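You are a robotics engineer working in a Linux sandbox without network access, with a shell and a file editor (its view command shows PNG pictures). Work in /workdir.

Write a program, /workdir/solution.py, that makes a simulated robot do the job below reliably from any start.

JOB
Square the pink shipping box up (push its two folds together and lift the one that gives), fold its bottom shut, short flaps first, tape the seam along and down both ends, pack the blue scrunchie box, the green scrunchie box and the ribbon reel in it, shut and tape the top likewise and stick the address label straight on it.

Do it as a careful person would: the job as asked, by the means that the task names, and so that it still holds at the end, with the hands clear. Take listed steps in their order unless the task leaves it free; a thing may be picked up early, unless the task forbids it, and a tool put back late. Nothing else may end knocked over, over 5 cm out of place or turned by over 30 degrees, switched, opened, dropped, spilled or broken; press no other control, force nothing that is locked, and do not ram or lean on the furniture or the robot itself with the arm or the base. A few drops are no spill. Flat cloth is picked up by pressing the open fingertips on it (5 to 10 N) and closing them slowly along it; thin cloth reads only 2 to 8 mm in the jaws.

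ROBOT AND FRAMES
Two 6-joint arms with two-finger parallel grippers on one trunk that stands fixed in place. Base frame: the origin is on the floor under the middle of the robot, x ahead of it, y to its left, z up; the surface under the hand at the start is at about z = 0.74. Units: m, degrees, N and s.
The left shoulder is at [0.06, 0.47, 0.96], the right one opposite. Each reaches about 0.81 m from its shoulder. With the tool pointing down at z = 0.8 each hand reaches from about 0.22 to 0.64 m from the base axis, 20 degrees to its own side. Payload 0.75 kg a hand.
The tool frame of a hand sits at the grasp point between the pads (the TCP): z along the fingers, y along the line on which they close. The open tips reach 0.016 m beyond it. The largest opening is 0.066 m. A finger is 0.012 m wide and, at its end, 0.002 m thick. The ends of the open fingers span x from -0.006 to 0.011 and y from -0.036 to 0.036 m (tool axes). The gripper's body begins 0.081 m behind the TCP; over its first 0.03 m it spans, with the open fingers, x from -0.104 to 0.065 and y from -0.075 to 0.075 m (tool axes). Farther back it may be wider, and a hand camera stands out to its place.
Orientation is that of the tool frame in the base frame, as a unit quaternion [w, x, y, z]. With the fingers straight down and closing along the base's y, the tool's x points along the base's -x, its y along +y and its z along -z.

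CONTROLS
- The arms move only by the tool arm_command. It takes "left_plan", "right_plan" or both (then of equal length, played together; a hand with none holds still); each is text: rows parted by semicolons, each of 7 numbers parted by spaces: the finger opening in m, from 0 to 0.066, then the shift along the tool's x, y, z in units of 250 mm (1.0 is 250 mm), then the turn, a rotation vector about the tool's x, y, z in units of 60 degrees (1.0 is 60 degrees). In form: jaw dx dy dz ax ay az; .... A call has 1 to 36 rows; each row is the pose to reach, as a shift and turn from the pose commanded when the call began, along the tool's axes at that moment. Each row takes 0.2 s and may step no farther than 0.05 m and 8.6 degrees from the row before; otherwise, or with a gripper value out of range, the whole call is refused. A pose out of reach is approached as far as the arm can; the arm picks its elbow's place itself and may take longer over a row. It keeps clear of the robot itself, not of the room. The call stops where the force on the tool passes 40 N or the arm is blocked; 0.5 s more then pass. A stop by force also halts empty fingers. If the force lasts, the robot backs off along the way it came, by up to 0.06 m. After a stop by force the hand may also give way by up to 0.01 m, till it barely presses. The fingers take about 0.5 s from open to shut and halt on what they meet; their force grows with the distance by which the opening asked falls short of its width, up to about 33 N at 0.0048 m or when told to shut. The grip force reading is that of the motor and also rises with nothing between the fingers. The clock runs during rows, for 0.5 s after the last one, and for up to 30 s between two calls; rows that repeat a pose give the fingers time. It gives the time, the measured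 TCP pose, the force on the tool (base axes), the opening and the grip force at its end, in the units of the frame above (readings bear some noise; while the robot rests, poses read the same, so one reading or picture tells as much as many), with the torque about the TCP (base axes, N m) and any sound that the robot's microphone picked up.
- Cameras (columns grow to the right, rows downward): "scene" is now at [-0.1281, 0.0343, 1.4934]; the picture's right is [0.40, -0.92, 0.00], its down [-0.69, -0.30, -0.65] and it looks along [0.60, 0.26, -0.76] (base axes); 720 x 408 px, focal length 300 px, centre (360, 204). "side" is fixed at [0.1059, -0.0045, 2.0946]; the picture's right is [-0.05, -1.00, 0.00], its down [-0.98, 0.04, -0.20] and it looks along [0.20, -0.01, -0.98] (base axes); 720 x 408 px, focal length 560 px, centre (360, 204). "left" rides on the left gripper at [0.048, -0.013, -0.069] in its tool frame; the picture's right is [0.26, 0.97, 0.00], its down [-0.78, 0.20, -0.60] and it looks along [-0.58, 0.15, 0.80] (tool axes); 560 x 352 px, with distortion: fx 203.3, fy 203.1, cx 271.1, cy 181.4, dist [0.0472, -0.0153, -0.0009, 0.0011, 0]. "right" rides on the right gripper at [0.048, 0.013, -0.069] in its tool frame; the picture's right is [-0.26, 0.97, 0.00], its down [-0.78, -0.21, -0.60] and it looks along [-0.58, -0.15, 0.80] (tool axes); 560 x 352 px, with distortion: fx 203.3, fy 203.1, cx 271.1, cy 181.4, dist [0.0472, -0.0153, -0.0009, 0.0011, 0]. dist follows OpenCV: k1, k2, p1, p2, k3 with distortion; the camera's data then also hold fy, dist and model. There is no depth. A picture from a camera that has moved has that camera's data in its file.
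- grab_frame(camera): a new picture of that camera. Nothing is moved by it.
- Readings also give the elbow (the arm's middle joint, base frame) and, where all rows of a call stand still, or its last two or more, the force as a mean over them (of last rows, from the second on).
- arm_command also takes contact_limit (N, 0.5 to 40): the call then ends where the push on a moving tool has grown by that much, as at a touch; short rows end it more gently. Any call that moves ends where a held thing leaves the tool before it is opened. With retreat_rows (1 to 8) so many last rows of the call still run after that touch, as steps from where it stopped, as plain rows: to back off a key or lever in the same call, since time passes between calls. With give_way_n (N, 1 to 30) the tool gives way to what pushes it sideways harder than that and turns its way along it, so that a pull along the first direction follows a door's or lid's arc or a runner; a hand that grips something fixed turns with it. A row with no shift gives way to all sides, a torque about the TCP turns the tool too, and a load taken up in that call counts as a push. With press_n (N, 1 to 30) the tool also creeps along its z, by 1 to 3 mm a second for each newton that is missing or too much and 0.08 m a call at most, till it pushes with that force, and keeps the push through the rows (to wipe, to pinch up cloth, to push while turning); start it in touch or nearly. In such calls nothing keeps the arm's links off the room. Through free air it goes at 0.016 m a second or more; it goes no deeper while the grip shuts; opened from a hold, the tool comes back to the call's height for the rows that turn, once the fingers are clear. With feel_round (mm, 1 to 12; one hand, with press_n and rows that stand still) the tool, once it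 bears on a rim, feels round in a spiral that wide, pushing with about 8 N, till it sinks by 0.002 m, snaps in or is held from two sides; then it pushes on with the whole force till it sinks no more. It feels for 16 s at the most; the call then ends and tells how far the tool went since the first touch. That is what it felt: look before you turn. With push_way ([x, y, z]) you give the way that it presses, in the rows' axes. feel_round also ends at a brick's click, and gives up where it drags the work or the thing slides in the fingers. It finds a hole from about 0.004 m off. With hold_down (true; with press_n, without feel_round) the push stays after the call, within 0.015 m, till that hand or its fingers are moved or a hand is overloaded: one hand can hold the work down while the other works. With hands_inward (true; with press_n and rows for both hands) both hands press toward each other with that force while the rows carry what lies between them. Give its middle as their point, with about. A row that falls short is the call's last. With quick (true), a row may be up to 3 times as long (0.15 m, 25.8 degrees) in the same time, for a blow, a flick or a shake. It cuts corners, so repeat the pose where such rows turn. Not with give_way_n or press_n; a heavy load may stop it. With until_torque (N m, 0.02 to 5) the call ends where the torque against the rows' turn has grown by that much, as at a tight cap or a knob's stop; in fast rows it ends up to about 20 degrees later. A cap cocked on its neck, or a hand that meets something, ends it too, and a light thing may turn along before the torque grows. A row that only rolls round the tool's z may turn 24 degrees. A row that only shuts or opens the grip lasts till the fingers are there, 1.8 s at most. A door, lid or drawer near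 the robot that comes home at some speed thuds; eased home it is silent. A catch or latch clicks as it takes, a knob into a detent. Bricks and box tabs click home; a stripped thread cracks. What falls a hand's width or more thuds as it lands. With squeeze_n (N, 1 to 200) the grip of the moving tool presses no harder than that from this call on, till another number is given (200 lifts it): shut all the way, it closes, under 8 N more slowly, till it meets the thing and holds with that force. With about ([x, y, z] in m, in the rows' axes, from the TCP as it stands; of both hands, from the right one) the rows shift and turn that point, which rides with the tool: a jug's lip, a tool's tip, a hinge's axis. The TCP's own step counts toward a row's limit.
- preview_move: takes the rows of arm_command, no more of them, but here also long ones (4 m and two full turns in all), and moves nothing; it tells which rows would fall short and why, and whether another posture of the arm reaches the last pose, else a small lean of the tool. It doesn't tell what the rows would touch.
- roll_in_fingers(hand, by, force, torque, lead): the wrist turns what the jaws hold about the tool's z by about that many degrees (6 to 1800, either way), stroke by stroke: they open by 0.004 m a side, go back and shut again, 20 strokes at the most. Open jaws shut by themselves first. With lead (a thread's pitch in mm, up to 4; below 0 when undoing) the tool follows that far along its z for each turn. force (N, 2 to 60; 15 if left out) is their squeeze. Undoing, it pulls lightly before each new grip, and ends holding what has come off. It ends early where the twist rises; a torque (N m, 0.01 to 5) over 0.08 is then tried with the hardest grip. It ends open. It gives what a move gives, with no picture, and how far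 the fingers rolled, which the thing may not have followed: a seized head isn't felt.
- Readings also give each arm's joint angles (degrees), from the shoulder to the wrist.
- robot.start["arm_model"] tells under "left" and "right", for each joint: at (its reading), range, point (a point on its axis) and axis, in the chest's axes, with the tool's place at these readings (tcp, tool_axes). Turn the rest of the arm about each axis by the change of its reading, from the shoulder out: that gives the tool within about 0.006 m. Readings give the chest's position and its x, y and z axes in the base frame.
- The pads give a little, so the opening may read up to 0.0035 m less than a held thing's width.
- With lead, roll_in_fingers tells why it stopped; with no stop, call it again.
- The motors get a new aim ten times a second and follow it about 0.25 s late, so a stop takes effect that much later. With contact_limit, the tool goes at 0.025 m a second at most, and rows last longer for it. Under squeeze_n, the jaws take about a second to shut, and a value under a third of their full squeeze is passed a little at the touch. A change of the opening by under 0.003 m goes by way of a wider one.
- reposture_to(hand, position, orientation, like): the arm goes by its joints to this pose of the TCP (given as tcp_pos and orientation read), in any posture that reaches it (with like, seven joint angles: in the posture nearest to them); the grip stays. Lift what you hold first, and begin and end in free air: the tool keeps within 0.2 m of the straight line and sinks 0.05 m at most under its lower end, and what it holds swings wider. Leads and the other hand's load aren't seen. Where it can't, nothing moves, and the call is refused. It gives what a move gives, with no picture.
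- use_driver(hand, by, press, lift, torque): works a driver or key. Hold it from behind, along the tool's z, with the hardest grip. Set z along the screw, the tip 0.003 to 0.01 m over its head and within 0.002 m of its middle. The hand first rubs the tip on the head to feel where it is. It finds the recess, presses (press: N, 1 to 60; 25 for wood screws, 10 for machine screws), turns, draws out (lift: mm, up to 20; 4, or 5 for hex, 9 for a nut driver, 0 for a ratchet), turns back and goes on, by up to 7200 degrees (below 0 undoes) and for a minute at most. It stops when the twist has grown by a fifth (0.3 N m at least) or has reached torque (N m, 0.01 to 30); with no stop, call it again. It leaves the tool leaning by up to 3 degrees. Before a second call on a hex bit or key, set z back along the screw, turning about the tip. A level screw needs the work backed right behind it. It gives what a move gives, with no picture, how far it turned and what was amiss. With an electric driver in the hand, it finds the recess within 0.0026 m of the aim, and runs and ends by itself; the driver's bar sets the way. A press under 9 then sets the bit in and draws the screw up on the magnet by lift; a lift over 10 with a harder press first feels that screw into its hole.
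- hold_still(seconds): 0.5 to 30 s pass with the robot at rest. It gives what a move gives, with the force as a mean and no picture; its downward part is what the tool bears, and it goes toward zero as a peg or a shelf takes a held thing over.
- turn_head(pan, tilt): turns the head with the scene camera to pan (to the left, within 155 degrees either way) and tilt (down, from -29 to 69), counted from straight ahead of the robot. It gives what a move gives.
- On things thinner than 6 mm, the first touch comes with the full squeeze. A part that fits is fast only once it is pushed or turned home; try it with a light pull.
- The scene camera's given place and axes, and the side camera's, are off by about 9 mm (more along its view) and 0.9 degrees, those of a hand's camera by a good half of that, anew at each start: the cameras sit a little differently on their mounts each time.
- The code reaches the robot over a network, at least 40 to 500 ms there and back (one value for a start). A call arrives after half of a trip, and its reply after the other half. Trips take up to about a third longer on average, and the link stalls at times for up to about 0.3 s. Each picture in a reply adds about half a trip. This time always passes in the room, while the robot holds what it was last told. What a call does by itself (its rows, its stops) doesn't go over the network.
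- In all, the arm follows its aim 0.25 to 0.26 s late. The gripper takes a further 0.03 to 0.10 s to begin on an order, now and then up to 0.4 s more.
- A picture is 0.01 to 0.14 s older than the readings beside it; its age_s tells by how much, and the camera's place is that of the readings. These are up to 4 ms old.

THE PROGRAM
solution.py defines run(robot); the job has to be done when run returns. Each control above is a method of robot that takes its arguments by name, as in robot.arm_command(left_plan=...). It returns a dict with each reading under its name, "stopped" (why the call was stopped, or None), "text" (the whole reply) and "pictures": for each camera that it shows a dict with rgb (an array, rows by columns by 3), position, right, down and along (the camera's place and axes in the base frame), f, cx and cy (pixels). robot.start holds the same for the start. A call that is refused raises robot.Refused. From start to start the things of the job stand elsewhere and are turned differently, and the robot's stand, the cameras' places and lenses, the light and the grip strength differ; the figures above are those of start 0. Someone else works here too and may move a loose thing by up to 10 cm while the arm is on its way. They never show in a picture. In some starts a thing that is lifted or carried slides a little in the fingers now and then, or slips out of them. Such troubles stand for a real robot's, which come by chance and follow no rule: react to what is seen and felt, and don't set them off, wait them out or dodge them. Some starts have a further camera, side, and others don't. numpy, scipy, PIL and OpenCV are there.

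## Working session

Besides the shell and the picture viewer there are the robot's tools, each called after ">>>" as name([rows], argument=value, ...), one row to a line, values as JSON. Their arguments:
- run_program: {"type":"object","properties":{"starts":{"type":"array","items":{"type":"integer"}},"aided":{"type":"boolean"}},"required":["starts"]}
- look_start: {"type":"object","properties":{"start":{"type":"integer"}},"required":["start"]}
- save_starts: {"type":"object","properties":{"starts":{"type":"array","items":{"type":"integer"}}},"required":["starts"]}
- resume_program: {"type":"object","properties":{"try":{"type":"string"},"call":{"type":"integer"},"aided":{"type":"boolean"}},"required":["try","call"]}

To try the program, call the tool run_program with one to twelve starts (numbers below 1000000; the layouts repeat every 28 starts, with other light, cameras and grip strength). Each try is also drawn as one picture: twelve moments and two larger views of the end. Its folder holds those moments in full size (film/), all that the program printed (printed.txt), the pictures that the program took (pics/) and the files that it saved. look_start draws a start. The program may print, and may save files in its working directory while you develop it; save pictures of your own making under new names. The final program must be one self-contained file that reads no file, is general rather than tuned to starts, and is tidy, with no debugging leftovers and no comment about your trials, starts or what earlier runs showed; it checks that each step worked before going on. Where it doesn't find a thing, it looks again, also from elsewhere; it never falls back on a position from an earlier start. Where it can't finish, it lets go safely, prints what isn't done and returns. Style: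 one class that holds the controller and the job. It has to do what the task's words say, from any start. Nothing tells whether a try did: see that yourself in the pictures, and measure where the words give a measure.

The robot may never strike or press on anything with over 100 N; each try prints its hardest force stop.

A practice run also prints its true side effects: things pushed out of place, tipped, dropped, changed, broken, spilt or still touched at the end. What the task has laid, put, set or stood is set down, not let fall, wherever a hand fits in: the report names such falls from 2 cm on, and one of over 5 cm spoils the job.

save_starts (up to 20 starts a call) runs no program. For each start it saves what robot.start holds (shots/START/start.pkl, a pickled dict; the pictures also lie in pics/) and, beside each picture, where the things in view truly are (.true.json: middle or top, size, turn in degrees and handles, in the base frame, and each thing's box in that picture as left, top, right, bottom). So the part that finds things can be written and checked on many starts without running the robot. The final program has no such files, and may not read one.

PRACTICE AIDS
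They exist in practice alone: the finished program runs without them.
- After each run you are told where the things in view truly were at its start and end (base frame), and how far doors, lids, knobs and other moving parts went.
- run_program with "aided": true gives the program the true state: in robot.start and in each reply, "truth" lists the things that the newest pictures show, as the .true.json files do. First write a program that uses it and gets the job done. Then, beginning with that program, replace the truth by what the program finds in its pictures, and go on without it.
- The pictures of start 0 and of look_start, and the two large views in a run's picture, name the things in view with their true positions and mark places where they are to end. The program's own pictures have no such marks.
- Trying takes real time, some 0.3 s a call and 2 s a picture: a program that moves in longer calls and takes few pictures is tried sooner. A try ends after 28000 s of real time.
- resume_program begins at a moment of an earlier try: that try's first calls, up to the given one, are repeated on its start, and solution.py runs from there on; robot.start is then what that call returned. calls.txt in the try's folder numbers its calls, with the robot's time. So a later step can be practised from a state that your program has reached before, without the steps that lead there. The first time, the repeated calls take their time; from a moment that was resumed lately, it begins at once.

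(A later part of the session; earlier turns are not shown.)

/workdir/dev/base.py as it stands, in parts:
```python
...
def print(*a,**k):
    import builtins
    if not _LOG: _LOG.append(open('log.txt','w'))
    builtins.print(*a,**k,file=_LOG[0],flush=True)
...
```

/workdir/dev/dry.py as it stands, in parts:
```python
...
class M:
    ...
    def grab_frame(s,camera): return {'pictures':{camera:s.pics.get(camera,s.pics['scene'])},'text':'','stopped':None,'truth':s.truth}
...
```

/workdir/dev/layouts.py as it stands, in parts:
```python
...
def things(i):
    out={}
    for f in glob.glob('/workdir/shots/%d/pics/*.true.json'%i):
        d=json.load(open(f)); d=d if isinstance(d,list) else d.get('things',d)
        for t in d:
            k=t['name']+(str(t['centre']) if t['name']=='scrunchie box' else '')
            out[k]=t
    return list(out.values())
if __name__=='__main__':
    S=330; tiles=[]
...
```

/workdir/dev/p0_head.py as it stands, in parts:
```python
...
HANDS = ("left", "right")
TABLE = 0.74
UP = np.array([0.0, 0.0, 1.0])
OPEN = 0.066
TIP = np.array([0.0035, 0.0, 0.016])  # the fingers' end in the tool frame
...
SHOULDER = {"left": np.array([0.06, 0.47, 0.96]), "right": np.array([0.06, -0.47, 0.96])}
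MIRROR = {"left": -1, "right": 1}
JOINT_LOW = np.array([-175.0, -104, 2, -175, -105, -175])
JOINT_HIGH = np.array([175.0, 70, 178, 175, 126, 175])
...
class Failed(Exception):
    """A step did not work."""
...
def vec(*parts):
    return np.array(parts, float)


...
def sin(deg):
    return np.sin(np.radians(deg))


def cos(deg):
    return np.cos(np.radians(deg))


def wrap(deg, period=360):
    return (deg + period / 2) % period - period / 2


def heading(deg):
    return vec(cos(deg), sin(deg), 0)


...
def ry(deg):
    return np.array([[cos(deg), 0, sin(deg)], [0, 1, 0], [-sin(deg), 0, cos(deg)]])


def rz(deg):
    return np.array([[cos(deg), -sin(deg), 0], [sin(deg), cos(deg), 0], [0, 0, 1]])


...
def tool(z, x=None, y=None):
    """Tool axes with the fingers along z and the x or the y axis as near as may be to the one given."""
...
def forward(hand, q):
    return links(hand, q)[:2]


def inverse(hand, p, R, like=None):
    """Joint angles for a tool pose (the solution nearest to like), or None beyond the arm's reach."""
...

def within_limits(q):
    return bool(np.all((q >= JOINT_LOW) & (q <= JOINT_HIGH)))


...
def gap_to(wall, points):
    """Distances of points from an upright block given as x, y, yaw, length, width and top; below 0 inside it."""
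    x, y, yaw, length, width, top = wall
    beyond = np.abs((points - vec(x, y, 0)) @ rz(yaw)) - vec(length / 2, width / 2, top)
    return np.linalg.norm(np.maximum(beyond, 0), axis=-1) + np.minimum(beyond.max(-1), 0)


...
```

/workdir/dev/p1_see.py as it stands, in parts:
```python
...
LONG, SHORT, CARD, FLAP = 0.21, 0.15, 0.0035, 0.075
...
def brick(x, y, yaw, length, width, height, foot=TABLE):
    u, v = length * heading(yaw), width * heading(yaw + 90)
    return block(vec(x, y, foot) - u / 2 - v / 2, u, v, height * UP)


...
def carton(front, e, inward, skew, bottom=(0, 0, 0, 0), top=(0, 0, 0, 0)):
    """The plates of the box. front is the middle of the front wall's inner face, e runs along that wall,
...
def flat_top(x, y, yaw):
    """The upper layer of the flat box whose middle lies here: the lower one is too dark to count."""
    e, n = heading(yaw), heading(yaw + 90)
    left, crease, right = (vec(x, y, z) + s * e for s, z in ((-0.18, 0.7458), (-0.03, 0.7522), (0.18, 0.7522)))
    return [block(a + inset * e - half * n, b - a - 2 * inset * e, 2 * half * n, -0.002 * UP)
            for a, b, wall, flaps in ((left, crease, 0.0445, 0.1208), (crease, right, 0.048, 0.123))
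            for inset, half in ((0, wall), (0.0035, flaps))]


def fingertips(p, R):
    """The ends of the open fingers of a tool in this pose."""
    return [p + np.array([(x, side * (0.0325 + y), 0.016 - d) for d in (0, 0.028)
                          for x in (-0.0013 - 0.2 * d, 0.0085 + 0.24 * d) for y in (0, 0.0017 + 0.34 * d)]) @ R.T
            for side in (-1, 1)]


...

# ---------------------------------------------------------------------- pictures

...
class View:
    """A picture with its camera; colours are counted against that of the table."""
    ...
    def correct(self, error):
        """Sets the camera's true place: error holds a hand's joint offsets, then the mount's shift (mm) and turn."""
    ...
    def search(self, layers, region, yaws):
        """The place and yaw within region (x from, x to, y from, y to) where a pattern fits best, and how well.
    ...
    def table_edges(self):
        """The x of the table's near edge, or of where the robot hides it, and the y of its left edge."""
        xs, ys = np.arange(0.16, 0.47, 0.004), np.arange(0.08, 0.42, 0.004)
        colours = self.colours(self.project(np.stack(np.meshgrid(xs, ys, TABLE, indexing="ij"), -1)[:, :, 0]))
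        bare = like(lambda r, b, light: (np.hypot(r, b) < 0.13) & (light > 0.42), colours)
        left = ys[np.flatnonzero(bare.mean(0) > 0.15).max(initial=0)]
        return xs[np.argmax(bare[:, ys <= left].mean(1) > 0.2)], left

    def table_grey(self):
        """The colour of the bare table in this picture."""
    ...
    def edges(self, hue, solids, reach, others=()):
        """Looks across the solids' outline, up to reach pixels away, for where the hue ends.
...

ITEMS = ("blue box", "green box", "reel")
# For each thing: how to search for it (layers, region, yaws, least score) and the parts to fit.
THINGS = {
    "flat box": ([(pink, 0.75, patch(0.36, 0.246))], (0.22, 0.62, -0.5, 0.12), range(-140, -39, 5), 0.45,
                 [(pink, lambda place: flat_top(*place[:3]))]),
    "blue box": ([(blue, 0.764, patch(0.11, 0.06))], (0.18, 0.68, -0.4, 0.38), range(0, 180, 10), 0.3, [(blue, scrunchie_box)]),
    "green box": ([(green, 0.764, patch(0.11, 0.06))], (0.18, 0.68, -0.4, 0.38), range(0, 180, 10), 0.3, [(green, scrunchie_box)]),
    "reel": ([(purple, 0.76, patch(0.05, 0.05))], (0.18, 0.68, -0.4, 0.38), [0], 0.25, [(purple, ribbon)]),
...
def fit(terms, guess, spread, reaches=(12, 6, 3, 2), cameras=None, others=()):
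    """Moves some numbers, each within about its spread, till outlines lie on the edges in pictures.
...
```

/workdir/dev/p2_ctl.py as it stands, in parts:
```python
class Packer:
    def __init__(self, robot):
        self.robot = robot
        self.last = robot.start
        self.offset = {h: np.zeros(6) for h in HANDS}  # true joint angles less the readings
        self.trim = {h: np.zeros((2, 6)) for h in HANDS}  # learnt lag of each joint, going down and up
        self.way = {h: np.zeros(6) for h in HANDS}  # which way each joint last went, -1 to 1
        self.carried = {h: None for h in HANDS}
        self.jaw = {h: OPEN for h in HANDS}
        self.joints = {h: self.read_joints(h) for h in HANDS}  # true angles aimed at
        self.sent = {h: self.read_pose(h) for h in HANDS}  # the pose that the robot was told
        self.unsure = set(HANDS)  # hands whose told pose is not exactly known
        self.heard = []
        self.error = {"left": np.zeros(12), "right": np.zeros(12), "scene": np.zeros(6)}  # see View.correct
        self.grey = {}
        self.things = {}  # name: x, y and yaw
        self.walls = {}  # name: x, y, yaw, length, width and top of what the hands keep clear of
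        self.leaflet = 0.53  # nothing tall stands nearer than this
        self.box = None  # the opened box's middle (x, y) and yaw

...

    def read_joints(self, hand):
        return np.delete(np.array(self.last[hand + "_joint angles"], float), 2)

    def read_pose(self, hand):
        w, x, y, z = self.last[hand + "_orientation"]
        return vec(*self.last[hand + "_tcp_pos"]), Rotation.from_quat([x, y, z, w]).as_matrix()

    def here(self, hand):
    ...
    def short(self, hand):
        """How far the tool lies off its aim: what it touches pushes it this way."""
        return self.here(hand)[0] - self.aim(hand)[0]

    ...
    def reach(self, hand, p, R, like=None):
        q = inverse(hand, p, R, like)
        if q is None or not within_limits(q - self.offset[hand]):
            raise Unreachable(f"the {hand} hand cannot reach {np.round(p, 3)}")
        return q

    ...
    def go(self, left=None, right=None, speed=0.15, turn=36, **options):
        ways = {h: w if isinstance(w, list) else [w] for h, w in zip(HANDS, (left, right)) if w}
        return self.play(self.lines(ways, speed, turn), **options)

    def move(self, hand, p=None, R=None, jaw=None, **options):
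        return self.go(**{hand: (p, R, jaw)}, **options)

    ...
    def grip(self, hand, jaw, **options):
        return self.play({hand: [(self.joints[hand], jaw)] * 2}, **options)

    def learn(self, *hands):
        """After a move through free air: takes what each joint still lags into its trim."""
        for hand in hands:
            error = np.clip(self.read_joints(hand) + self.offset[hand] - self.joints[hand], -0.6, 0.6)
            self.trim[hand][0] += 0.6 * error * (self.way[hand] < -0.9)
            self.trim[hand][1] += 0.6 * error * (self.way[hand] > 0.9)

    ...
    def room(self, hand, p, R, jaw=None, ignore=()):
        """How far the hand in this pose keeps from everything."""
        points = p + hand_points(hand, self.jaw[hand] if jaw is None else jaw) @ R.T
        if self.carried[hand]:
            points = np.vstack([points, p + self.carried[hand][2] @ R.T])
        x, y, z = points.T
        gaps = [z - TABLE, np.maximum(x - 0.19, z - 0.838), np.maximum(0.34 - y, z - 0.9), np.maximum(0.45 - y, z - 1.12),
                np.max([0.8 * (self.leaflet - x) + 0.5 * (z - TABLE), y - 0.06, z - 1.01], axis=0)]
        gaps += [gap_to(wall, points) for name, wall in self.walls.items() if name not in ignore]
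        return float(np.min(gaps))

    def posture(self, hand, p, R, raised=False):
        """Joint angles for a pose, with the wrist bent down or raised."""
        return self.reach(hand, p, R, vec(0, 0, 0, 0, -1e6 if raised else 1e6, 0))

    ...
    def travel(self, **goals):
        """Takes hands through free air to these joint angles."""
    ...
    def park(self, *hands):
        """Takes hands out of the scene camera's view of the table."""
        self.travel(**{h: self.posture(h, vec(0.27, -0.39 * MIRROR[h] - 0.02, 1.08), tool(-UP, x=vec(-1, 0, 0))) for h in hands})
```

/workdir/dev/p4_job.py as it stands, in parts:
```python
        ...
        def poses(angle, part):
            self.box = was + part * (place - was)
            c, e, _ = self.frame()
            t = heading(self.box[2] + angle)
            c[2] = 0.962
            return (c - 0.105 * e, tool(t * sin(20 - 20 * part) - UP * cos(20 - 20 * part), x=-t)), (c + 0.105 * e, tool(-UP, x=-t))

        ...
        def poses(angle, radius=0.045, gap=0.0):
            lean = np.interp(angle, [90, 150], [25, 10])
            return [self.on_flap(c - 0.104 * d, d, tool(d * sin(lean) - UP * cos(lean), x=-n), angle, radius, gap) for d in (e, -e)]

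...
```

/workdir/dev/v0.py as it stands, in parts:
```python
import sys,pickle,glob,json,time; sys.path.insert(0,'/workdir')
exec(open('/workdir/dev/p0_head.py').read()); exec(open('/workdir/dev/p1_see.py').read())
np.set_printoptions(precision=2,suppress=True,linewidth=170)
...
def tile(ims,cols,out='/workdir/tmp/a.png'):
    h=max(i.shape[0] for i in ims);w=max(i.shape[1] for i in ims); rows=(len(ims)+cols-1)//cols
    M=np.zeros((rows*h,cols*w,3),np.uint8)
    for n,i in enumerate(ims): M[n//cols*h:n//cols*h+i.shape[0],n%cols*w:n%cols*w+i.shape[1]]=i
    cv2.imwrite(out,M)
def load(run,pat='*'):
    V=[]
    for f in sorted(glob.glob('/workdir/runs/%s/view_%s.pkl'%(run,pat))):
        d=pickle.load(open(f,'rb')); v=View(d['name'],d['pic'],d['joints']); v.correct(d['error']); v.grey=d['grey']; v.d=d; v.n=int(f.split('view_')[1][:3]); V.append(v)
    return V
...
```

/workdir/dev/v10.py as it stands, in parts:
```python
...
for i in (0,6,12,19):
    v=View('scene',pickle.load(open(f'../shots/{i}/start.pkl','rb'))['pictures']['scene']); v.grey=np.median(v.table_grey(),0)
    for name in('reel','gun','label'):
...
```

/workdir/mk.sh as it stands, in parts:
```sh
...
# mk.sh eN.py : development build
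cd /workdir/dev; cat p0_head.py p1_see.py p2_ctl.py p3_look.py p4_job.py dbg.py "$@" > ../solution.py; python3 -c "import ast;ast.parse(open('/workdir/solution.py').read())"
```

View /workdir/tmp/a.png

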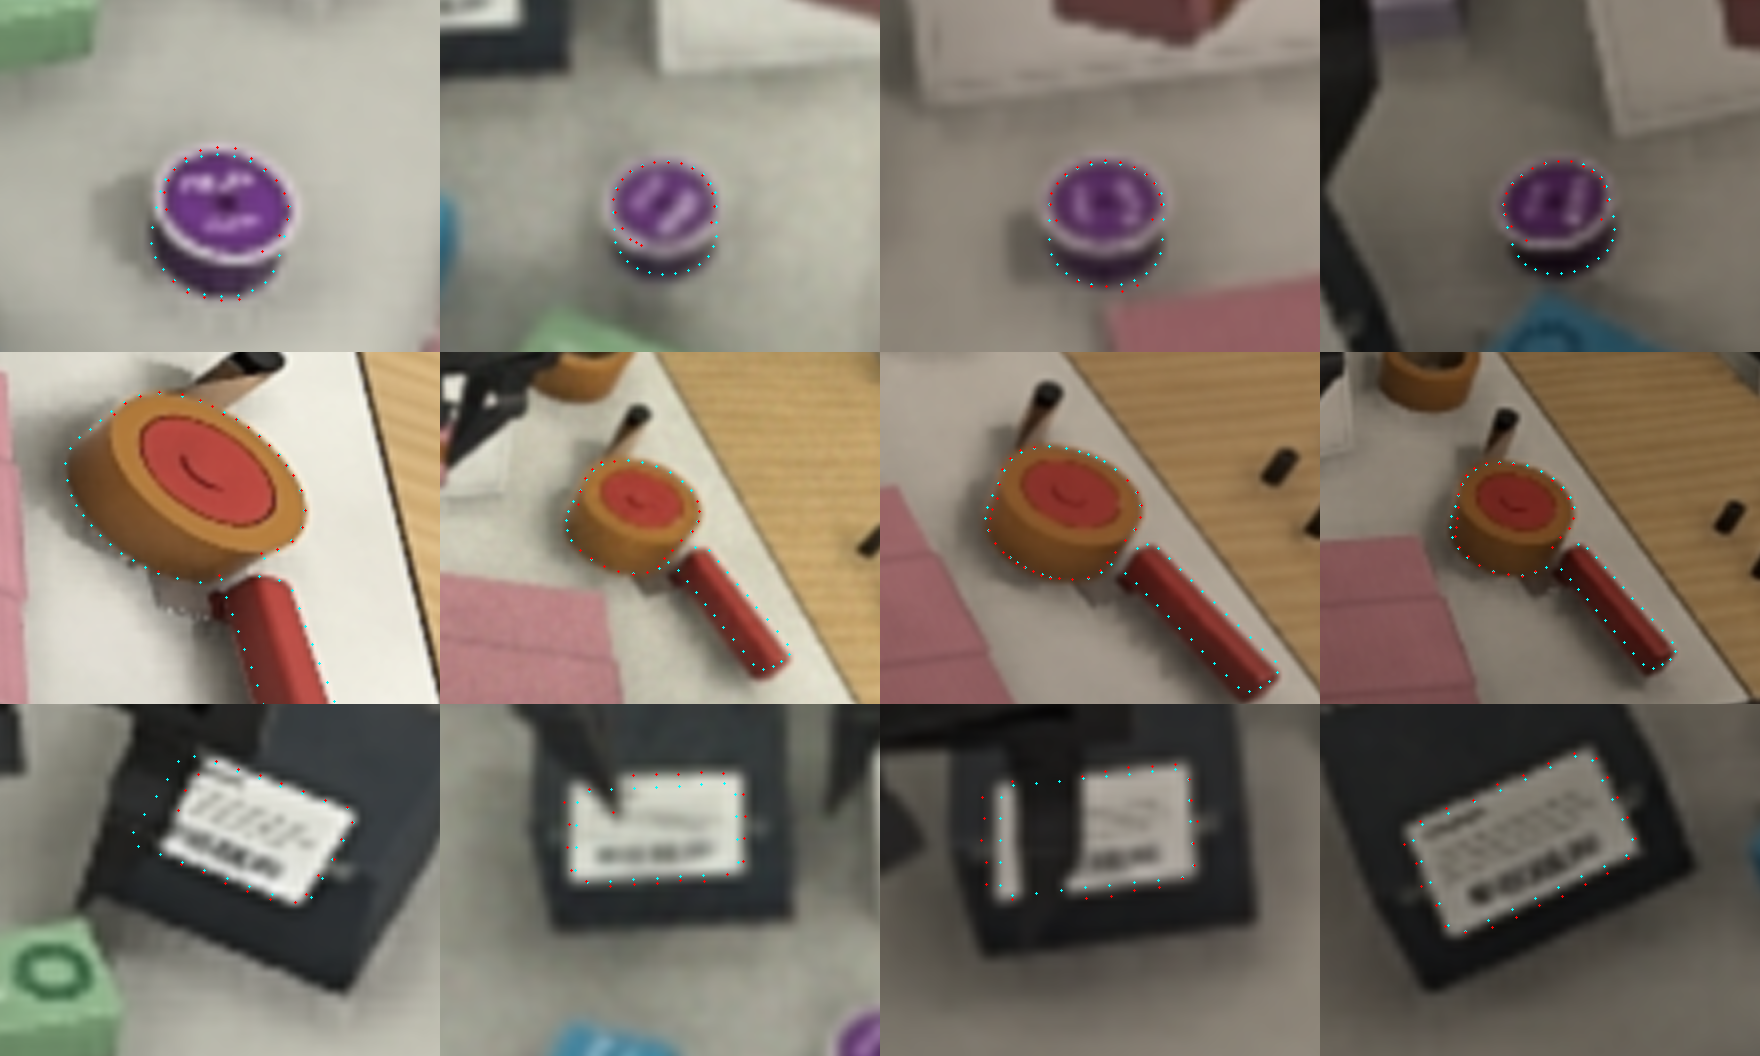

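```bash
cd /workdir/dev; python3 - <<'E'
s=open('p2_ctl.py').read()
a=s.index("    def read_joints"); b=s.index("    def read_pose")
s=s[:a]+'''    def read_joints(self, hand):
        """The joint angles as read; the tool's pose gives them with less noise."""
        q = np.delete(np.array(self.last[hand + "_joint angles"], float), 2)
        steady = inverse(hand, *self.read_pose(hand), q)
        return steady if steady is not None and np.abs(steady - q).max() < 0.6 else q

'''+s[b:]
s=s.replace('''        gaps = [z - TABLE, np.maximum(x - 0.19, z - 0.838), np.maximum(0.34 - y, z - 0.9), np.maximum(0.45 - y, z - 1.12),
                np.max([0.8 * (self.leaflet - x) + 0.5 * (z - TABLE), y - 0.06, z - 1.01], axis=0)]
        gaps += [gap_to(wall, points) for name, wall in self.walls.items() if name not in ignore]
        return float(np.min(gaps))
''','''        gaps = [gap_to(wall, points) for name, walls in self.walls.items() if name not in ignore for wall in walls]
        return float(np.min([*gaps, np.max([0.8 * (self.leaflet - x) + 0.5 * (z - TABLE), y - 0.06, z - 1.01], axis=0)]))

    def fits(self, hand, poses, raised=False, jaw=None, ignore=(), stretch=0.58):
        """The least room along these poses; below 0 also where the arm cannot follow them with ease."""
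        try:
            q, least = self.posture(hand, *poses[0][:2], raised), 1.0
            for p, R, *_ in poses:
                before, q = q, self.reach(hand, p, R, q)
                far = np.linalg.norm(p - 0.2 * R[:, 2] - SHOULDER[hand])
                if far > stretch or np.abs(q - before).max() > 100 or not within_limits(q, 7) or abs(q[4]) < 6:
                    return -1.0
                least = min(least, self.room(hand, p, R, jaw, ignore))
            return least
        except Unreachable:
            return -1.0
''')
s=s.replace('''        self.walls = {}  # name: x, y, yaw, length, width and top of what the hands keep clear of
''','''        self.walls = {"table": [(0.5, 0, 0, 2, 2, TABLE)], "platform": [(-0.11, 0, 0, 0.6, 2, 0.838)]}  # see gap_to
        self.edges = None  # the table's near x and left y
''')
open('p2_ctl.py','w').write(s)
s=open('p0_head.py').read()
s=s.replace('''def within_limits(q):
    return bool(np.all((q >= JOINT_LOW) & (q <= JOINT_HIGH)))''','''def within_limits(q, margin=0):
    return bool(np.all((q >= JOINT_LOW + margin) & (q <= JOINT_HIGH - margin)))''')
open('p0_head.py','w').write(s)
s=open('p1_see.py').read()
s=s.replace('''def fingertips(''','''def lying_carton(place):
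    """The opened box on its front wall, whose middle, yaw and skew are given."""
    return carton(vec(*place[:2], TABLE + CARD), heading(place[2]), UP, place[3])


def standing_carton(place, upright, flaps=(0, 0, 0, 0)):
    """The box with this middle, yaw and skew, upright on its shut bottom or upside down on its open top;
    flaps are the angles of the upper ones: near, right, far and left."""
    e, n = heading(place[2]), heading(place[2] + 90)
    inward = -n if upright else n
    front = vec(*place[:2], 0.7905 if upright else 0.863) - SHORT / 2 * (cos(place[3]) * e + sin(place[3]) * inward)
    if upright:
        return carton(front, e, inward, place[3], (90,) * 4, np.array(flaps)[[2, 1, 0, 3]])
    return carton(front, e, inward, place[3], flaps)


def footprint(name, place):
    """Upright blocks (see gap_to) that enclose a thing."""
    parts = {"flat box": [(0, 0, 0.36, 0.246, 0.753)], "reel": [(0, 0, 0.052, 0.052, 0.767)],
             "label": [(0.052, 0, 0.118, 0.12, 0.816), (0, 0, 0.06, 0.076, 0.817)],
             "gun": [(0.035, 0.008, 0.104, 0.104, 0.798), (-0.089, -0.017, 0.13, 0.026, 0.783), (0.12, -0.03, 0.07, 0.06, 0.798)]}
    return [(*(place[:2] + (rz(place[2]) @ vec(u, v, 0))[:2]), place[2], length, width, top)
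            for u, v, length, width, top in parts.get(name, [(0, 0, 0.105, 0.052, 0.774)])]


def fingertips(''')
open('p1_see.py','w').write(s)
E
cat > p3_look.py <<'E'
    # ------------------------------------------------------------------ looking

    def look(self, camera):
        picture = self.robot.grab_frame(camera=camera)["pictures"][camera]
        view = View(camera, picture, None if camera == "scene" else self.read_joints(camera))
        view.correct(self.error[camera])
        if camera not in self.grey:
            self.grey[camera] = np.median(view.table_grey(), axis=0)
        view.grey = self.grey[camera]
        return view

    def put_on_map(self, name, place):
        self.things[name], self.walls[name] = place, footprint(name, place)
        for x, y, yaw, length, width, _ in self.walls[name] if name in (*ITEMS, "flat box") else ():
            corners = brick(x, y, yaw, length, width, 0)
            self.leaflet = max(self.leaflet, corners[corners[:, 1] < -0.02, 0].max(initial=0) + 0.005)

    def find(self, name, view):
        """Searches a view for a thing, and notes its place."""
        layers, region, yaws, least, parts = THINGS[name]
        guess, score = view.search(layers, region, yaws)
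        if score >= least:
            reaches = (4, 3, 2) if view.name == "scene" else (12, 6, 3, 2)
            self.put_on_map(name, fit([(view, *part) for part in parts], guess, (0.008, 0.008, 6), reaches)[0])
        return score >= least

    def confirm(self, name, view):
        """Measures a thing from near by, where it was last seen or wherever the view shows it."""
        for attempt in range(2):
            place, doubt, agree = fit([(view, *part) for part in THINGS[name][4]], self.things[name], (0.01, 0.01, 6), (16, 8, 4, 2))
            if agree.mean() > 0.25 and doubt[:2].max() < 0.002 and (name == "reel" or doubt[2] < 2):
                self.put_on_map(name, place)
                return True
            if attempt or not self.find(name, view):
                return False

    def survey(self, *names):
        """Finds things with the scene camera; for what that misses, the hands' cameras look from above."""
        view = self.look("scene")
        missing = [name for name in names if not self.find(name, view)]
        if missing:
            self.park(*HANDS)
            view = self.look("scene")
            missing = [name for name in missing if not self.find(name, view)]
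        for hand, x, y in (("left", 0.28, 0.2), ("left", 0.42, 0.1), ("right", 0.28, -0.15), ("right", 0.42, -0.4)):
            if missing:
                self.travel(**{hand: self.posture(hand, vec(x, y, 1.04), tool(-UP, x=vec(-1, 0, 0)))})
                near = self.look(hand)
                missing = [name for name in missing if not self.find(name, near)]
                self.park(hand)
        if missing:
            raise Failed("cannot find the " + " and the ".join(missing))
        return view

    def viewpoints(self, hand, target, count):
        """Postures, as unlike each other as may be, from which the hand's camera sees the flat box."""
        options = []
        for tilt, way, far, roll in product((8, 25, 42, 55), range(0, 360, 30), (0.24, 0.32, 0.4), range(0, 360, 30)):
            along = sin(tilt) * heading(way) - cos(tilt) * UP
            R = tool(along, x=heading(roll)) @ ry(10)
            p = target - far * along - R @ vec(0.048, 0, -0.069)
            q = inverse(hand, p, R)
            if (q is not None and 0.86 < p[2] < 1.12 and abs(q[3]) < 95 and 20 < q[4] < 112 and abs(q[5]) < 150
                    and 28 < q[2] < 130 and p[0] > 0.24 and MIRROR[hand] * p[1] < 0.12 and self.room(hand, p, R) > 0.06):
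                options.append(q)
        options = np.array(options)
        chosen = [options[np.argmin(options[:, 5])]]
        while len(chosen) < count:
            apart = np.linalg.norm((options[:, None] - chosen) * (2, 2, 1.5, 1, 1.3, 0.7), axis=2).min(1)
            chosen.append(options[np.argmax(apart)])
        return sorted(chosen, key=lambda q: q[5])

    def calibrate(self):
        """Works out how far the joints and cameras are off, from pictures of the flat box and the fingertips."""
        views = [self.look("scene")]
        before = self.things["flat box"]
        for hand in HANDS:
            for q in self.viewpoints(hand, vec(*before[:2], TABLE), 7):
                self.travel(**{hand: q})
                views.append(self.look(hand))
            self.park(hand)
            own = [view for view in views if view.name == hand]
            self.grey[hand] = np.median(np.vstack([view.table_grey() for view in own]), axis=0)
            for view in own:
                view.grey = self.grey[hand]
        self.survey("flat box")
        if np.abs((self.things["flat box"] - before) / (0.003, 0.003, 0.8)).max() > 1:
            raise Failed("the flat box was moved while the cameras measured it")
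        part = {"left": slice(3, 15), "right": slice(15, 27), "scene": slice(27, 33)}

        def cameras(x):
            for view in views:
                view.correct(x[part[view.name]])

        def tips(view):
            return lambda x: fingertips(*forward(view.name, view.joints + x[part[view.name]][:6]))

        terms = [(view, *THINGS["flat box"][4][0]) for view in views] + [(view, dark, tips(view)) for view in views[1:]]
        arm = (1.2, 0.7, 0.7, 3, 1.3, 1.3, 4, 4, 9, 0.5, 0.5, 0.5)
        x, _, agree = fit(terms, (*before, *np.zeros(30)), (0.012, 0.012, 1.5, *arm, *arm, 6, 6, 10, 0.6, 0.6, 0.6),
                          (36, 28, 20, 12, 6, 3, 2), cameras)
        if min(np.median(agree[1:8]), np.median(agree[8:15])) < 0.35:
            raise Failed("the cameras' pictures of the flat box do not agree")
        self.error = {camera: x[numbers] for camera, numbers in part.items()}
        for hand in HANDS:
            self.joints[hand] = self.joints[hand] + self.error[hand][:6] - self.offset[hand]
            self.offset[hand] = self.error[hand][:6]

    def take_stock(self):
        """Maps the table and all that lies on it."""
        view = self.survey(*THINGS)
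        self.edges = view.table_edges()
        self.walls["dresser"] = [(0.76, self.edges[1] + 0.43, 0, 0.8, 0.8, 0.865), (0.84, self.edges[1] + 0.46, 0, 0.8, 0.8, 1.33)]

    def measure_box(self, views, shape, guess, spread):
        """Fits the opened box, given by its place and further numbers; searches round the guess if it is not there."""
        best = None
        for shift in sorted(product((0, -1, 1), repeat=3), key=lambda s: np.abs(s).sum()):
            start = vec(*guess)
            start[:3] += np.multiply(shift, (0.06, 0.06, 22))
            x, _, agree = fit([(view, pink, shape) for view in views], start, spread, (12, 8, 5, 3, 2))
            if best is None or agree.mean() > best[1]:
                best = x, agree.mean()
            if best[1] > 0.6:
                break
        if best[1] < 0.3:
            raise Failed("the box does not look as it should")
        return best[0]

E
cat > p4_items.py <<'E'
    # ------------------------------------------------------------------ the things to pack

    def item_grip(self, name, place, side, lean):
        """Pose of a hand that holds an item across and leans over toward the bearing side."""
        m = heading(side)
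        R = tool(-cos(lean) * UP - sin(lean) * m, x=m)
        tip = vec(*place[:2], 0.753) if name == "reel" else vec(*place[:2], 0.76) - 0.023 * min(lean / 30, 1) * m
        return tip - R @ TIP, R

    def item_grips(self, hand, name, place, leans):
        """The sides and leans with which a hand can take an item at a place, each after its room, best first."""
        found = []
        for side, lean in product(range(0, 360, 30) if name == "reel" else (place[2], place[2] + 180), leans):
            p, R = self.item_grip(name, place, side, lean)
            room = self.fits(hand, [(p, R), (p + 0.06 * UP, R)], jaw=OPEN, ignore=(name, "table"), stretch=0.585)
            if room > 0.004:
                found.append((min(room, 0.02) - 2e-5 * abs(self.posture(hand, p, R)[5]) - 1e-4 * abs(lean - 30), side, lean))
        return sorted(found, reverse=True)

    def in_the_way(self, name, place):
        """Whether an item lies where the box is worked on, or where the left hand cannot take it for packing."""
        corners = brick(*footprint(name, place)[0][:5], 0)
        return np.any((corners[:, 1] < 0.05) & (corners[:, 0] < 0.54)) or not self.item_grips("left", name, place, [30])

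    def free_spots(self, name, low):
        """Free places for an item on the table to the left of y = low, those that leave most room for others first."""
        near, left = self.edges
        spots = []
        for x, y, yaw in product(np.arange(near + 0.03, 0.5, 0.015), np.arange(low + 0.028, left - 0.025, 0.015),
                                 [0] if name == "reel" else (0, 90, 45, 135)):
            _, _, _, length, width, _ = footprint(name, vec(x, y, yaw))[0]
            rim = np.array([(u * length, v * width, 0) for u, v in product((-0.5, -0.25, 0, 0.25, 0.5), (-0.5, 0, 0.5))])
            rim = vec(x, y, 0.745) + rim @ rz(yaw).T
            gap = min(gap_to(wall, rim).min() for other, walls in self.walls.items() if other not in (name, "table") for wall in walls)
            if gap > 0.015 and rim[:, 0].min() > near + 0.004 and low < rim[:, 1].min() and rim[:, 1].max() < left - 0.008:
                spots.append((rim[:, 0].max() - 0.6 * min(rim[:, 1].min(), low + 0.07) - 0.5 * min(gap, 0.04), x, y, yaw))
        return [vec(*spot[1:]) for spot in sorted(spots)]

    def plan_removal(self, name):
        """A hand, a grip and a place out of the way for an item; the right hand only brings it nearer to the left."""
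        was = self.things[name]
        settled = [other for other in ITEMS if other != name and other in self.things and not self.in_the_way(other, self.things[other])]
        for hand, low in (("left", 0.054), ("right", -0.06)):
            for _, side, lean in self.item_grips(hand, name, was, (30, 15, 0, 44))[:3]:
                for spot in self.free_spots(name, low):
                    ends = [grip for grip in self.item_grips(hand, name, spot, [lean]) if grip[0] > 0.003]
                    if not ends or not self.item_grips("left", name, spot, [30]):
                        continue
                    self.put_on_map(name, spot)
                    harmless = not any(self.in_the_way(other, self.things[other]) for other in settled)
                    self.put_on_map(name, was)
                    if harmless:
                        return hand, side, lean, spot, ends[0][1]
        return None

    def take_item(self, hand, name, side, lean):
        """Takes an item and lifts it a little. Gives the grip's pose as it was on the table."""
        seen = self.things[name]
        p, R = self.item_grip(name, seen, side, lean)
        self.jaw[hand] = OPEN
        self.travel(**{hand: self.posture(hand, p + 0.06 * UP, R)})
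        if not self.confirm(name, self.look(hand)) or np.linalg.norm(self.things[name][:2] - seen[:2]) > 0.015:
            raise Failed(f"the {name} is no longer where it was")
        side += 0 if name == "reel" else wrap(self.things[name][2] - side, 180)
        p, R = self.item_grip(name, self.things[name], side, lean)
        self.move(hand, p + 0.03 * UP, R, speed=0.08)
        self.learn(hand)
        if not self.move(hand, p, speed=0.05) or self.short(hand)[2] > 0.005 or not self.clasp(hand, 0.03, 0.06):
            self.go(**{hand: [(None, None, OPEN)] * 2 + [(p + 0.06 * UP,)]})
            raise Failed(f"the fingers missed the {name}")
        body = brick(*footprint(name, self.things[name])[0][:5], 0.034)
        self.carried[hand] = 0.04, TIP, (body - p) @ R
        del self.things[name], self.walls[name]
        self.carry(hand, name, [(p + 0.05 * UP,)], speed=0.08)
        return p, R

    def clasp(self, hand, thinnest, thickest):
        """Shuts the fingers; true if they hold something of the right width."""
        self.grip(hand, 0)
        if not thinnest < self.width(hand) < thickest:
            self.grip(hand, 0)
        return thinnest < self.width(hand) < thickest

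    def carry(self, hand, name, way, **options):
        width = self.width(hand)
        if not self.go(**{hand: way}, **options) or self.width(hand) < 0.5 * width:
            raise Failed(f"the {name} did not stay in the {hand} hand, or it met something")

    def remove(self, name, hand, side, lean, spot, end_side):
        self.take_item(hand, name, side, lean)
        p, R = self.item_grip(name, spot, end_side, lean)
        self.travel(**{hand: self.posture(hand, p + 0.05 * UP, R)})
        self.carry(hand, name, [(p + 0.012 * UP,), (p + 0.0005 * UP,)], speed=0.05)
        self.grip(hand, OPEN)
        self.carried[hand] = None
        self.shift(hand, 0.06 * UP, speed=0.1)
        self.put_on_map(name, spot)
        if hand == "right":
            self.park(hand)

    def clear_table(self):
        """Moves the things to pack out of the way, to where the left hand can take them later."""
        for _ in range(6):
            hindering = [name for name in ITEMS if self.in_the_way(name, self.things[name])]
            plans = ((name, self.plan_removal(name)) for name in sorted(hindering, key=lambda name: (name == "reel", -self.things[name][1])))
            name, plan = next(((name, plan) for name, plan in plans if plan), (None, None))
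            if not plan:
                return
            self.remove(name, *plan)

E
cat > v11.py <<'E'
from v0 import *
from layouts import things
exec(open('p2_ctl.py').read()+open('p3_look.py').read()+open('p4_items.py').read())
def setup(i):
    class R: start=pickle.load(open(f'../shots/{i}/start.pkl','rb'))
    s=Packer(R); v=View('scene',R.start['pictures']['scene']); v.grey=np.median(v.table_grey(),0)
    s.look=lambda c:v; s.take_stock(); return s
def top(s,i,S=330):
    im=np.full((int(0.55*S),int(1.1*S),3),255,np.uint8); px=lambda p:(int((0.42-p[1])*S),int((0.72-p[0])*S))
    cv2.line(im,px((s.edges[0],1)),px((s.edges[0],-1)),(150,150,150)); cv2.line(im,px((0,s.edges[1])),px((1,s.edges[1])),(150,150,150)); cv2.line(im,px((0,.05)),px((1,.05)),(200,230,200))
    cv2.putText(im,str(i),(3,15),0,0.55,(0,0,0),2); cv2.rectangle(im,(0,0),im.shape[1::-1],(0,0,0),2)
    def add(col=None):
        for n in s.things:
            for w in s.walls[n]: cv2.polylines(im,[np.array([px(p) for p in brick(*w[:5],0)[[0,2,6,4]]])],True,col or {'blue box':(255,0,0),'green box':(0,150,0),'reel':(150,0,100),'flat box':(200,0,255)}.get(n,(60,60,60)),1,cv2.LINE_AA)
    return im,add
if __name__=='__main__':
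  ims=[]
  for i in range(28):
    s=setup(i); im,add=top(s,i); add((210,210,210)); moves=[]; t=time.time()
    def rem(name,hand,side,lean,spot,end): moves.append(name[0]+hand[0]+str(lean)); s.put_on_map(name,spot)
    s.remove=rem; s.clear_table(); add(); ims.append(im)
    print(i,moves,[n for n in ITEMS if s.in_the_way(n,s.things[n])],'%.1f'%(time.time()-t),end=' | ')
  tile(ims,5)
E
python3 v11.py
```

```text
0 [] [] 0.0 | 1 ['bl15', 'gl30'] [] 0.4 | 2 ['bl30', 'gr30', 'gl0'] [] 0.6 | 3 [] [] 0.0 | 4 ['bl0'] [] 0.3 | 5 ['gl30'] [] 0.3 | 6 ['gl30', 'rl30'] [] 0.2 | 7 ['bl30', 'rl44'] [] 0.4 | 8 ['bl30', 'rl30'] [] 0.3 | 9 ['rl30'] [] 0.1 | 10 ['bl15'] [] 0.3 | 11 ['bl30', 'rl30'] [] 0.3 | 12 ['rr30', 'rl30'] ['blue box'] 0.6 | 13 ['gl15'] [] 0.8 | 14 ['bl15', 'gl30'] [] 0.6 | 15 ['br30', 'bl30', 'rr44', 'rl15'] [] 0.6 | 16 ['gr30', 'gl30', 'rl30'] [] 0.4 | 17 ['bl30', 'rl30'] [] 0.3 | 18 ['br30', 'br0', 'br0', 'br0', 'br0', 'br0'] ['blue box', 'reel'] 5.0 | 19 ['gl44', 'bl30', 'rl30'] [] 0.7 | 20 ['gl30'] ['blue box'] 0.3 | 21 ['gl30', 'rl30'] [] 0.4 | 22 [] [] 0.0 | 23 ['gl30'] [] 0.3 | 24 ['bl30', 'rl30'] [] 0.4 | 25 ['bl0', 'gl30', 'rl30'] [] 0.9 | 26 ['gr44', 'gl15'] [] 0.6 | 27 ['gr30', 'gr30', 'gr30', 'gr30', 'gr30', 'gr30'] ['green box'] 4.3 | 
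```

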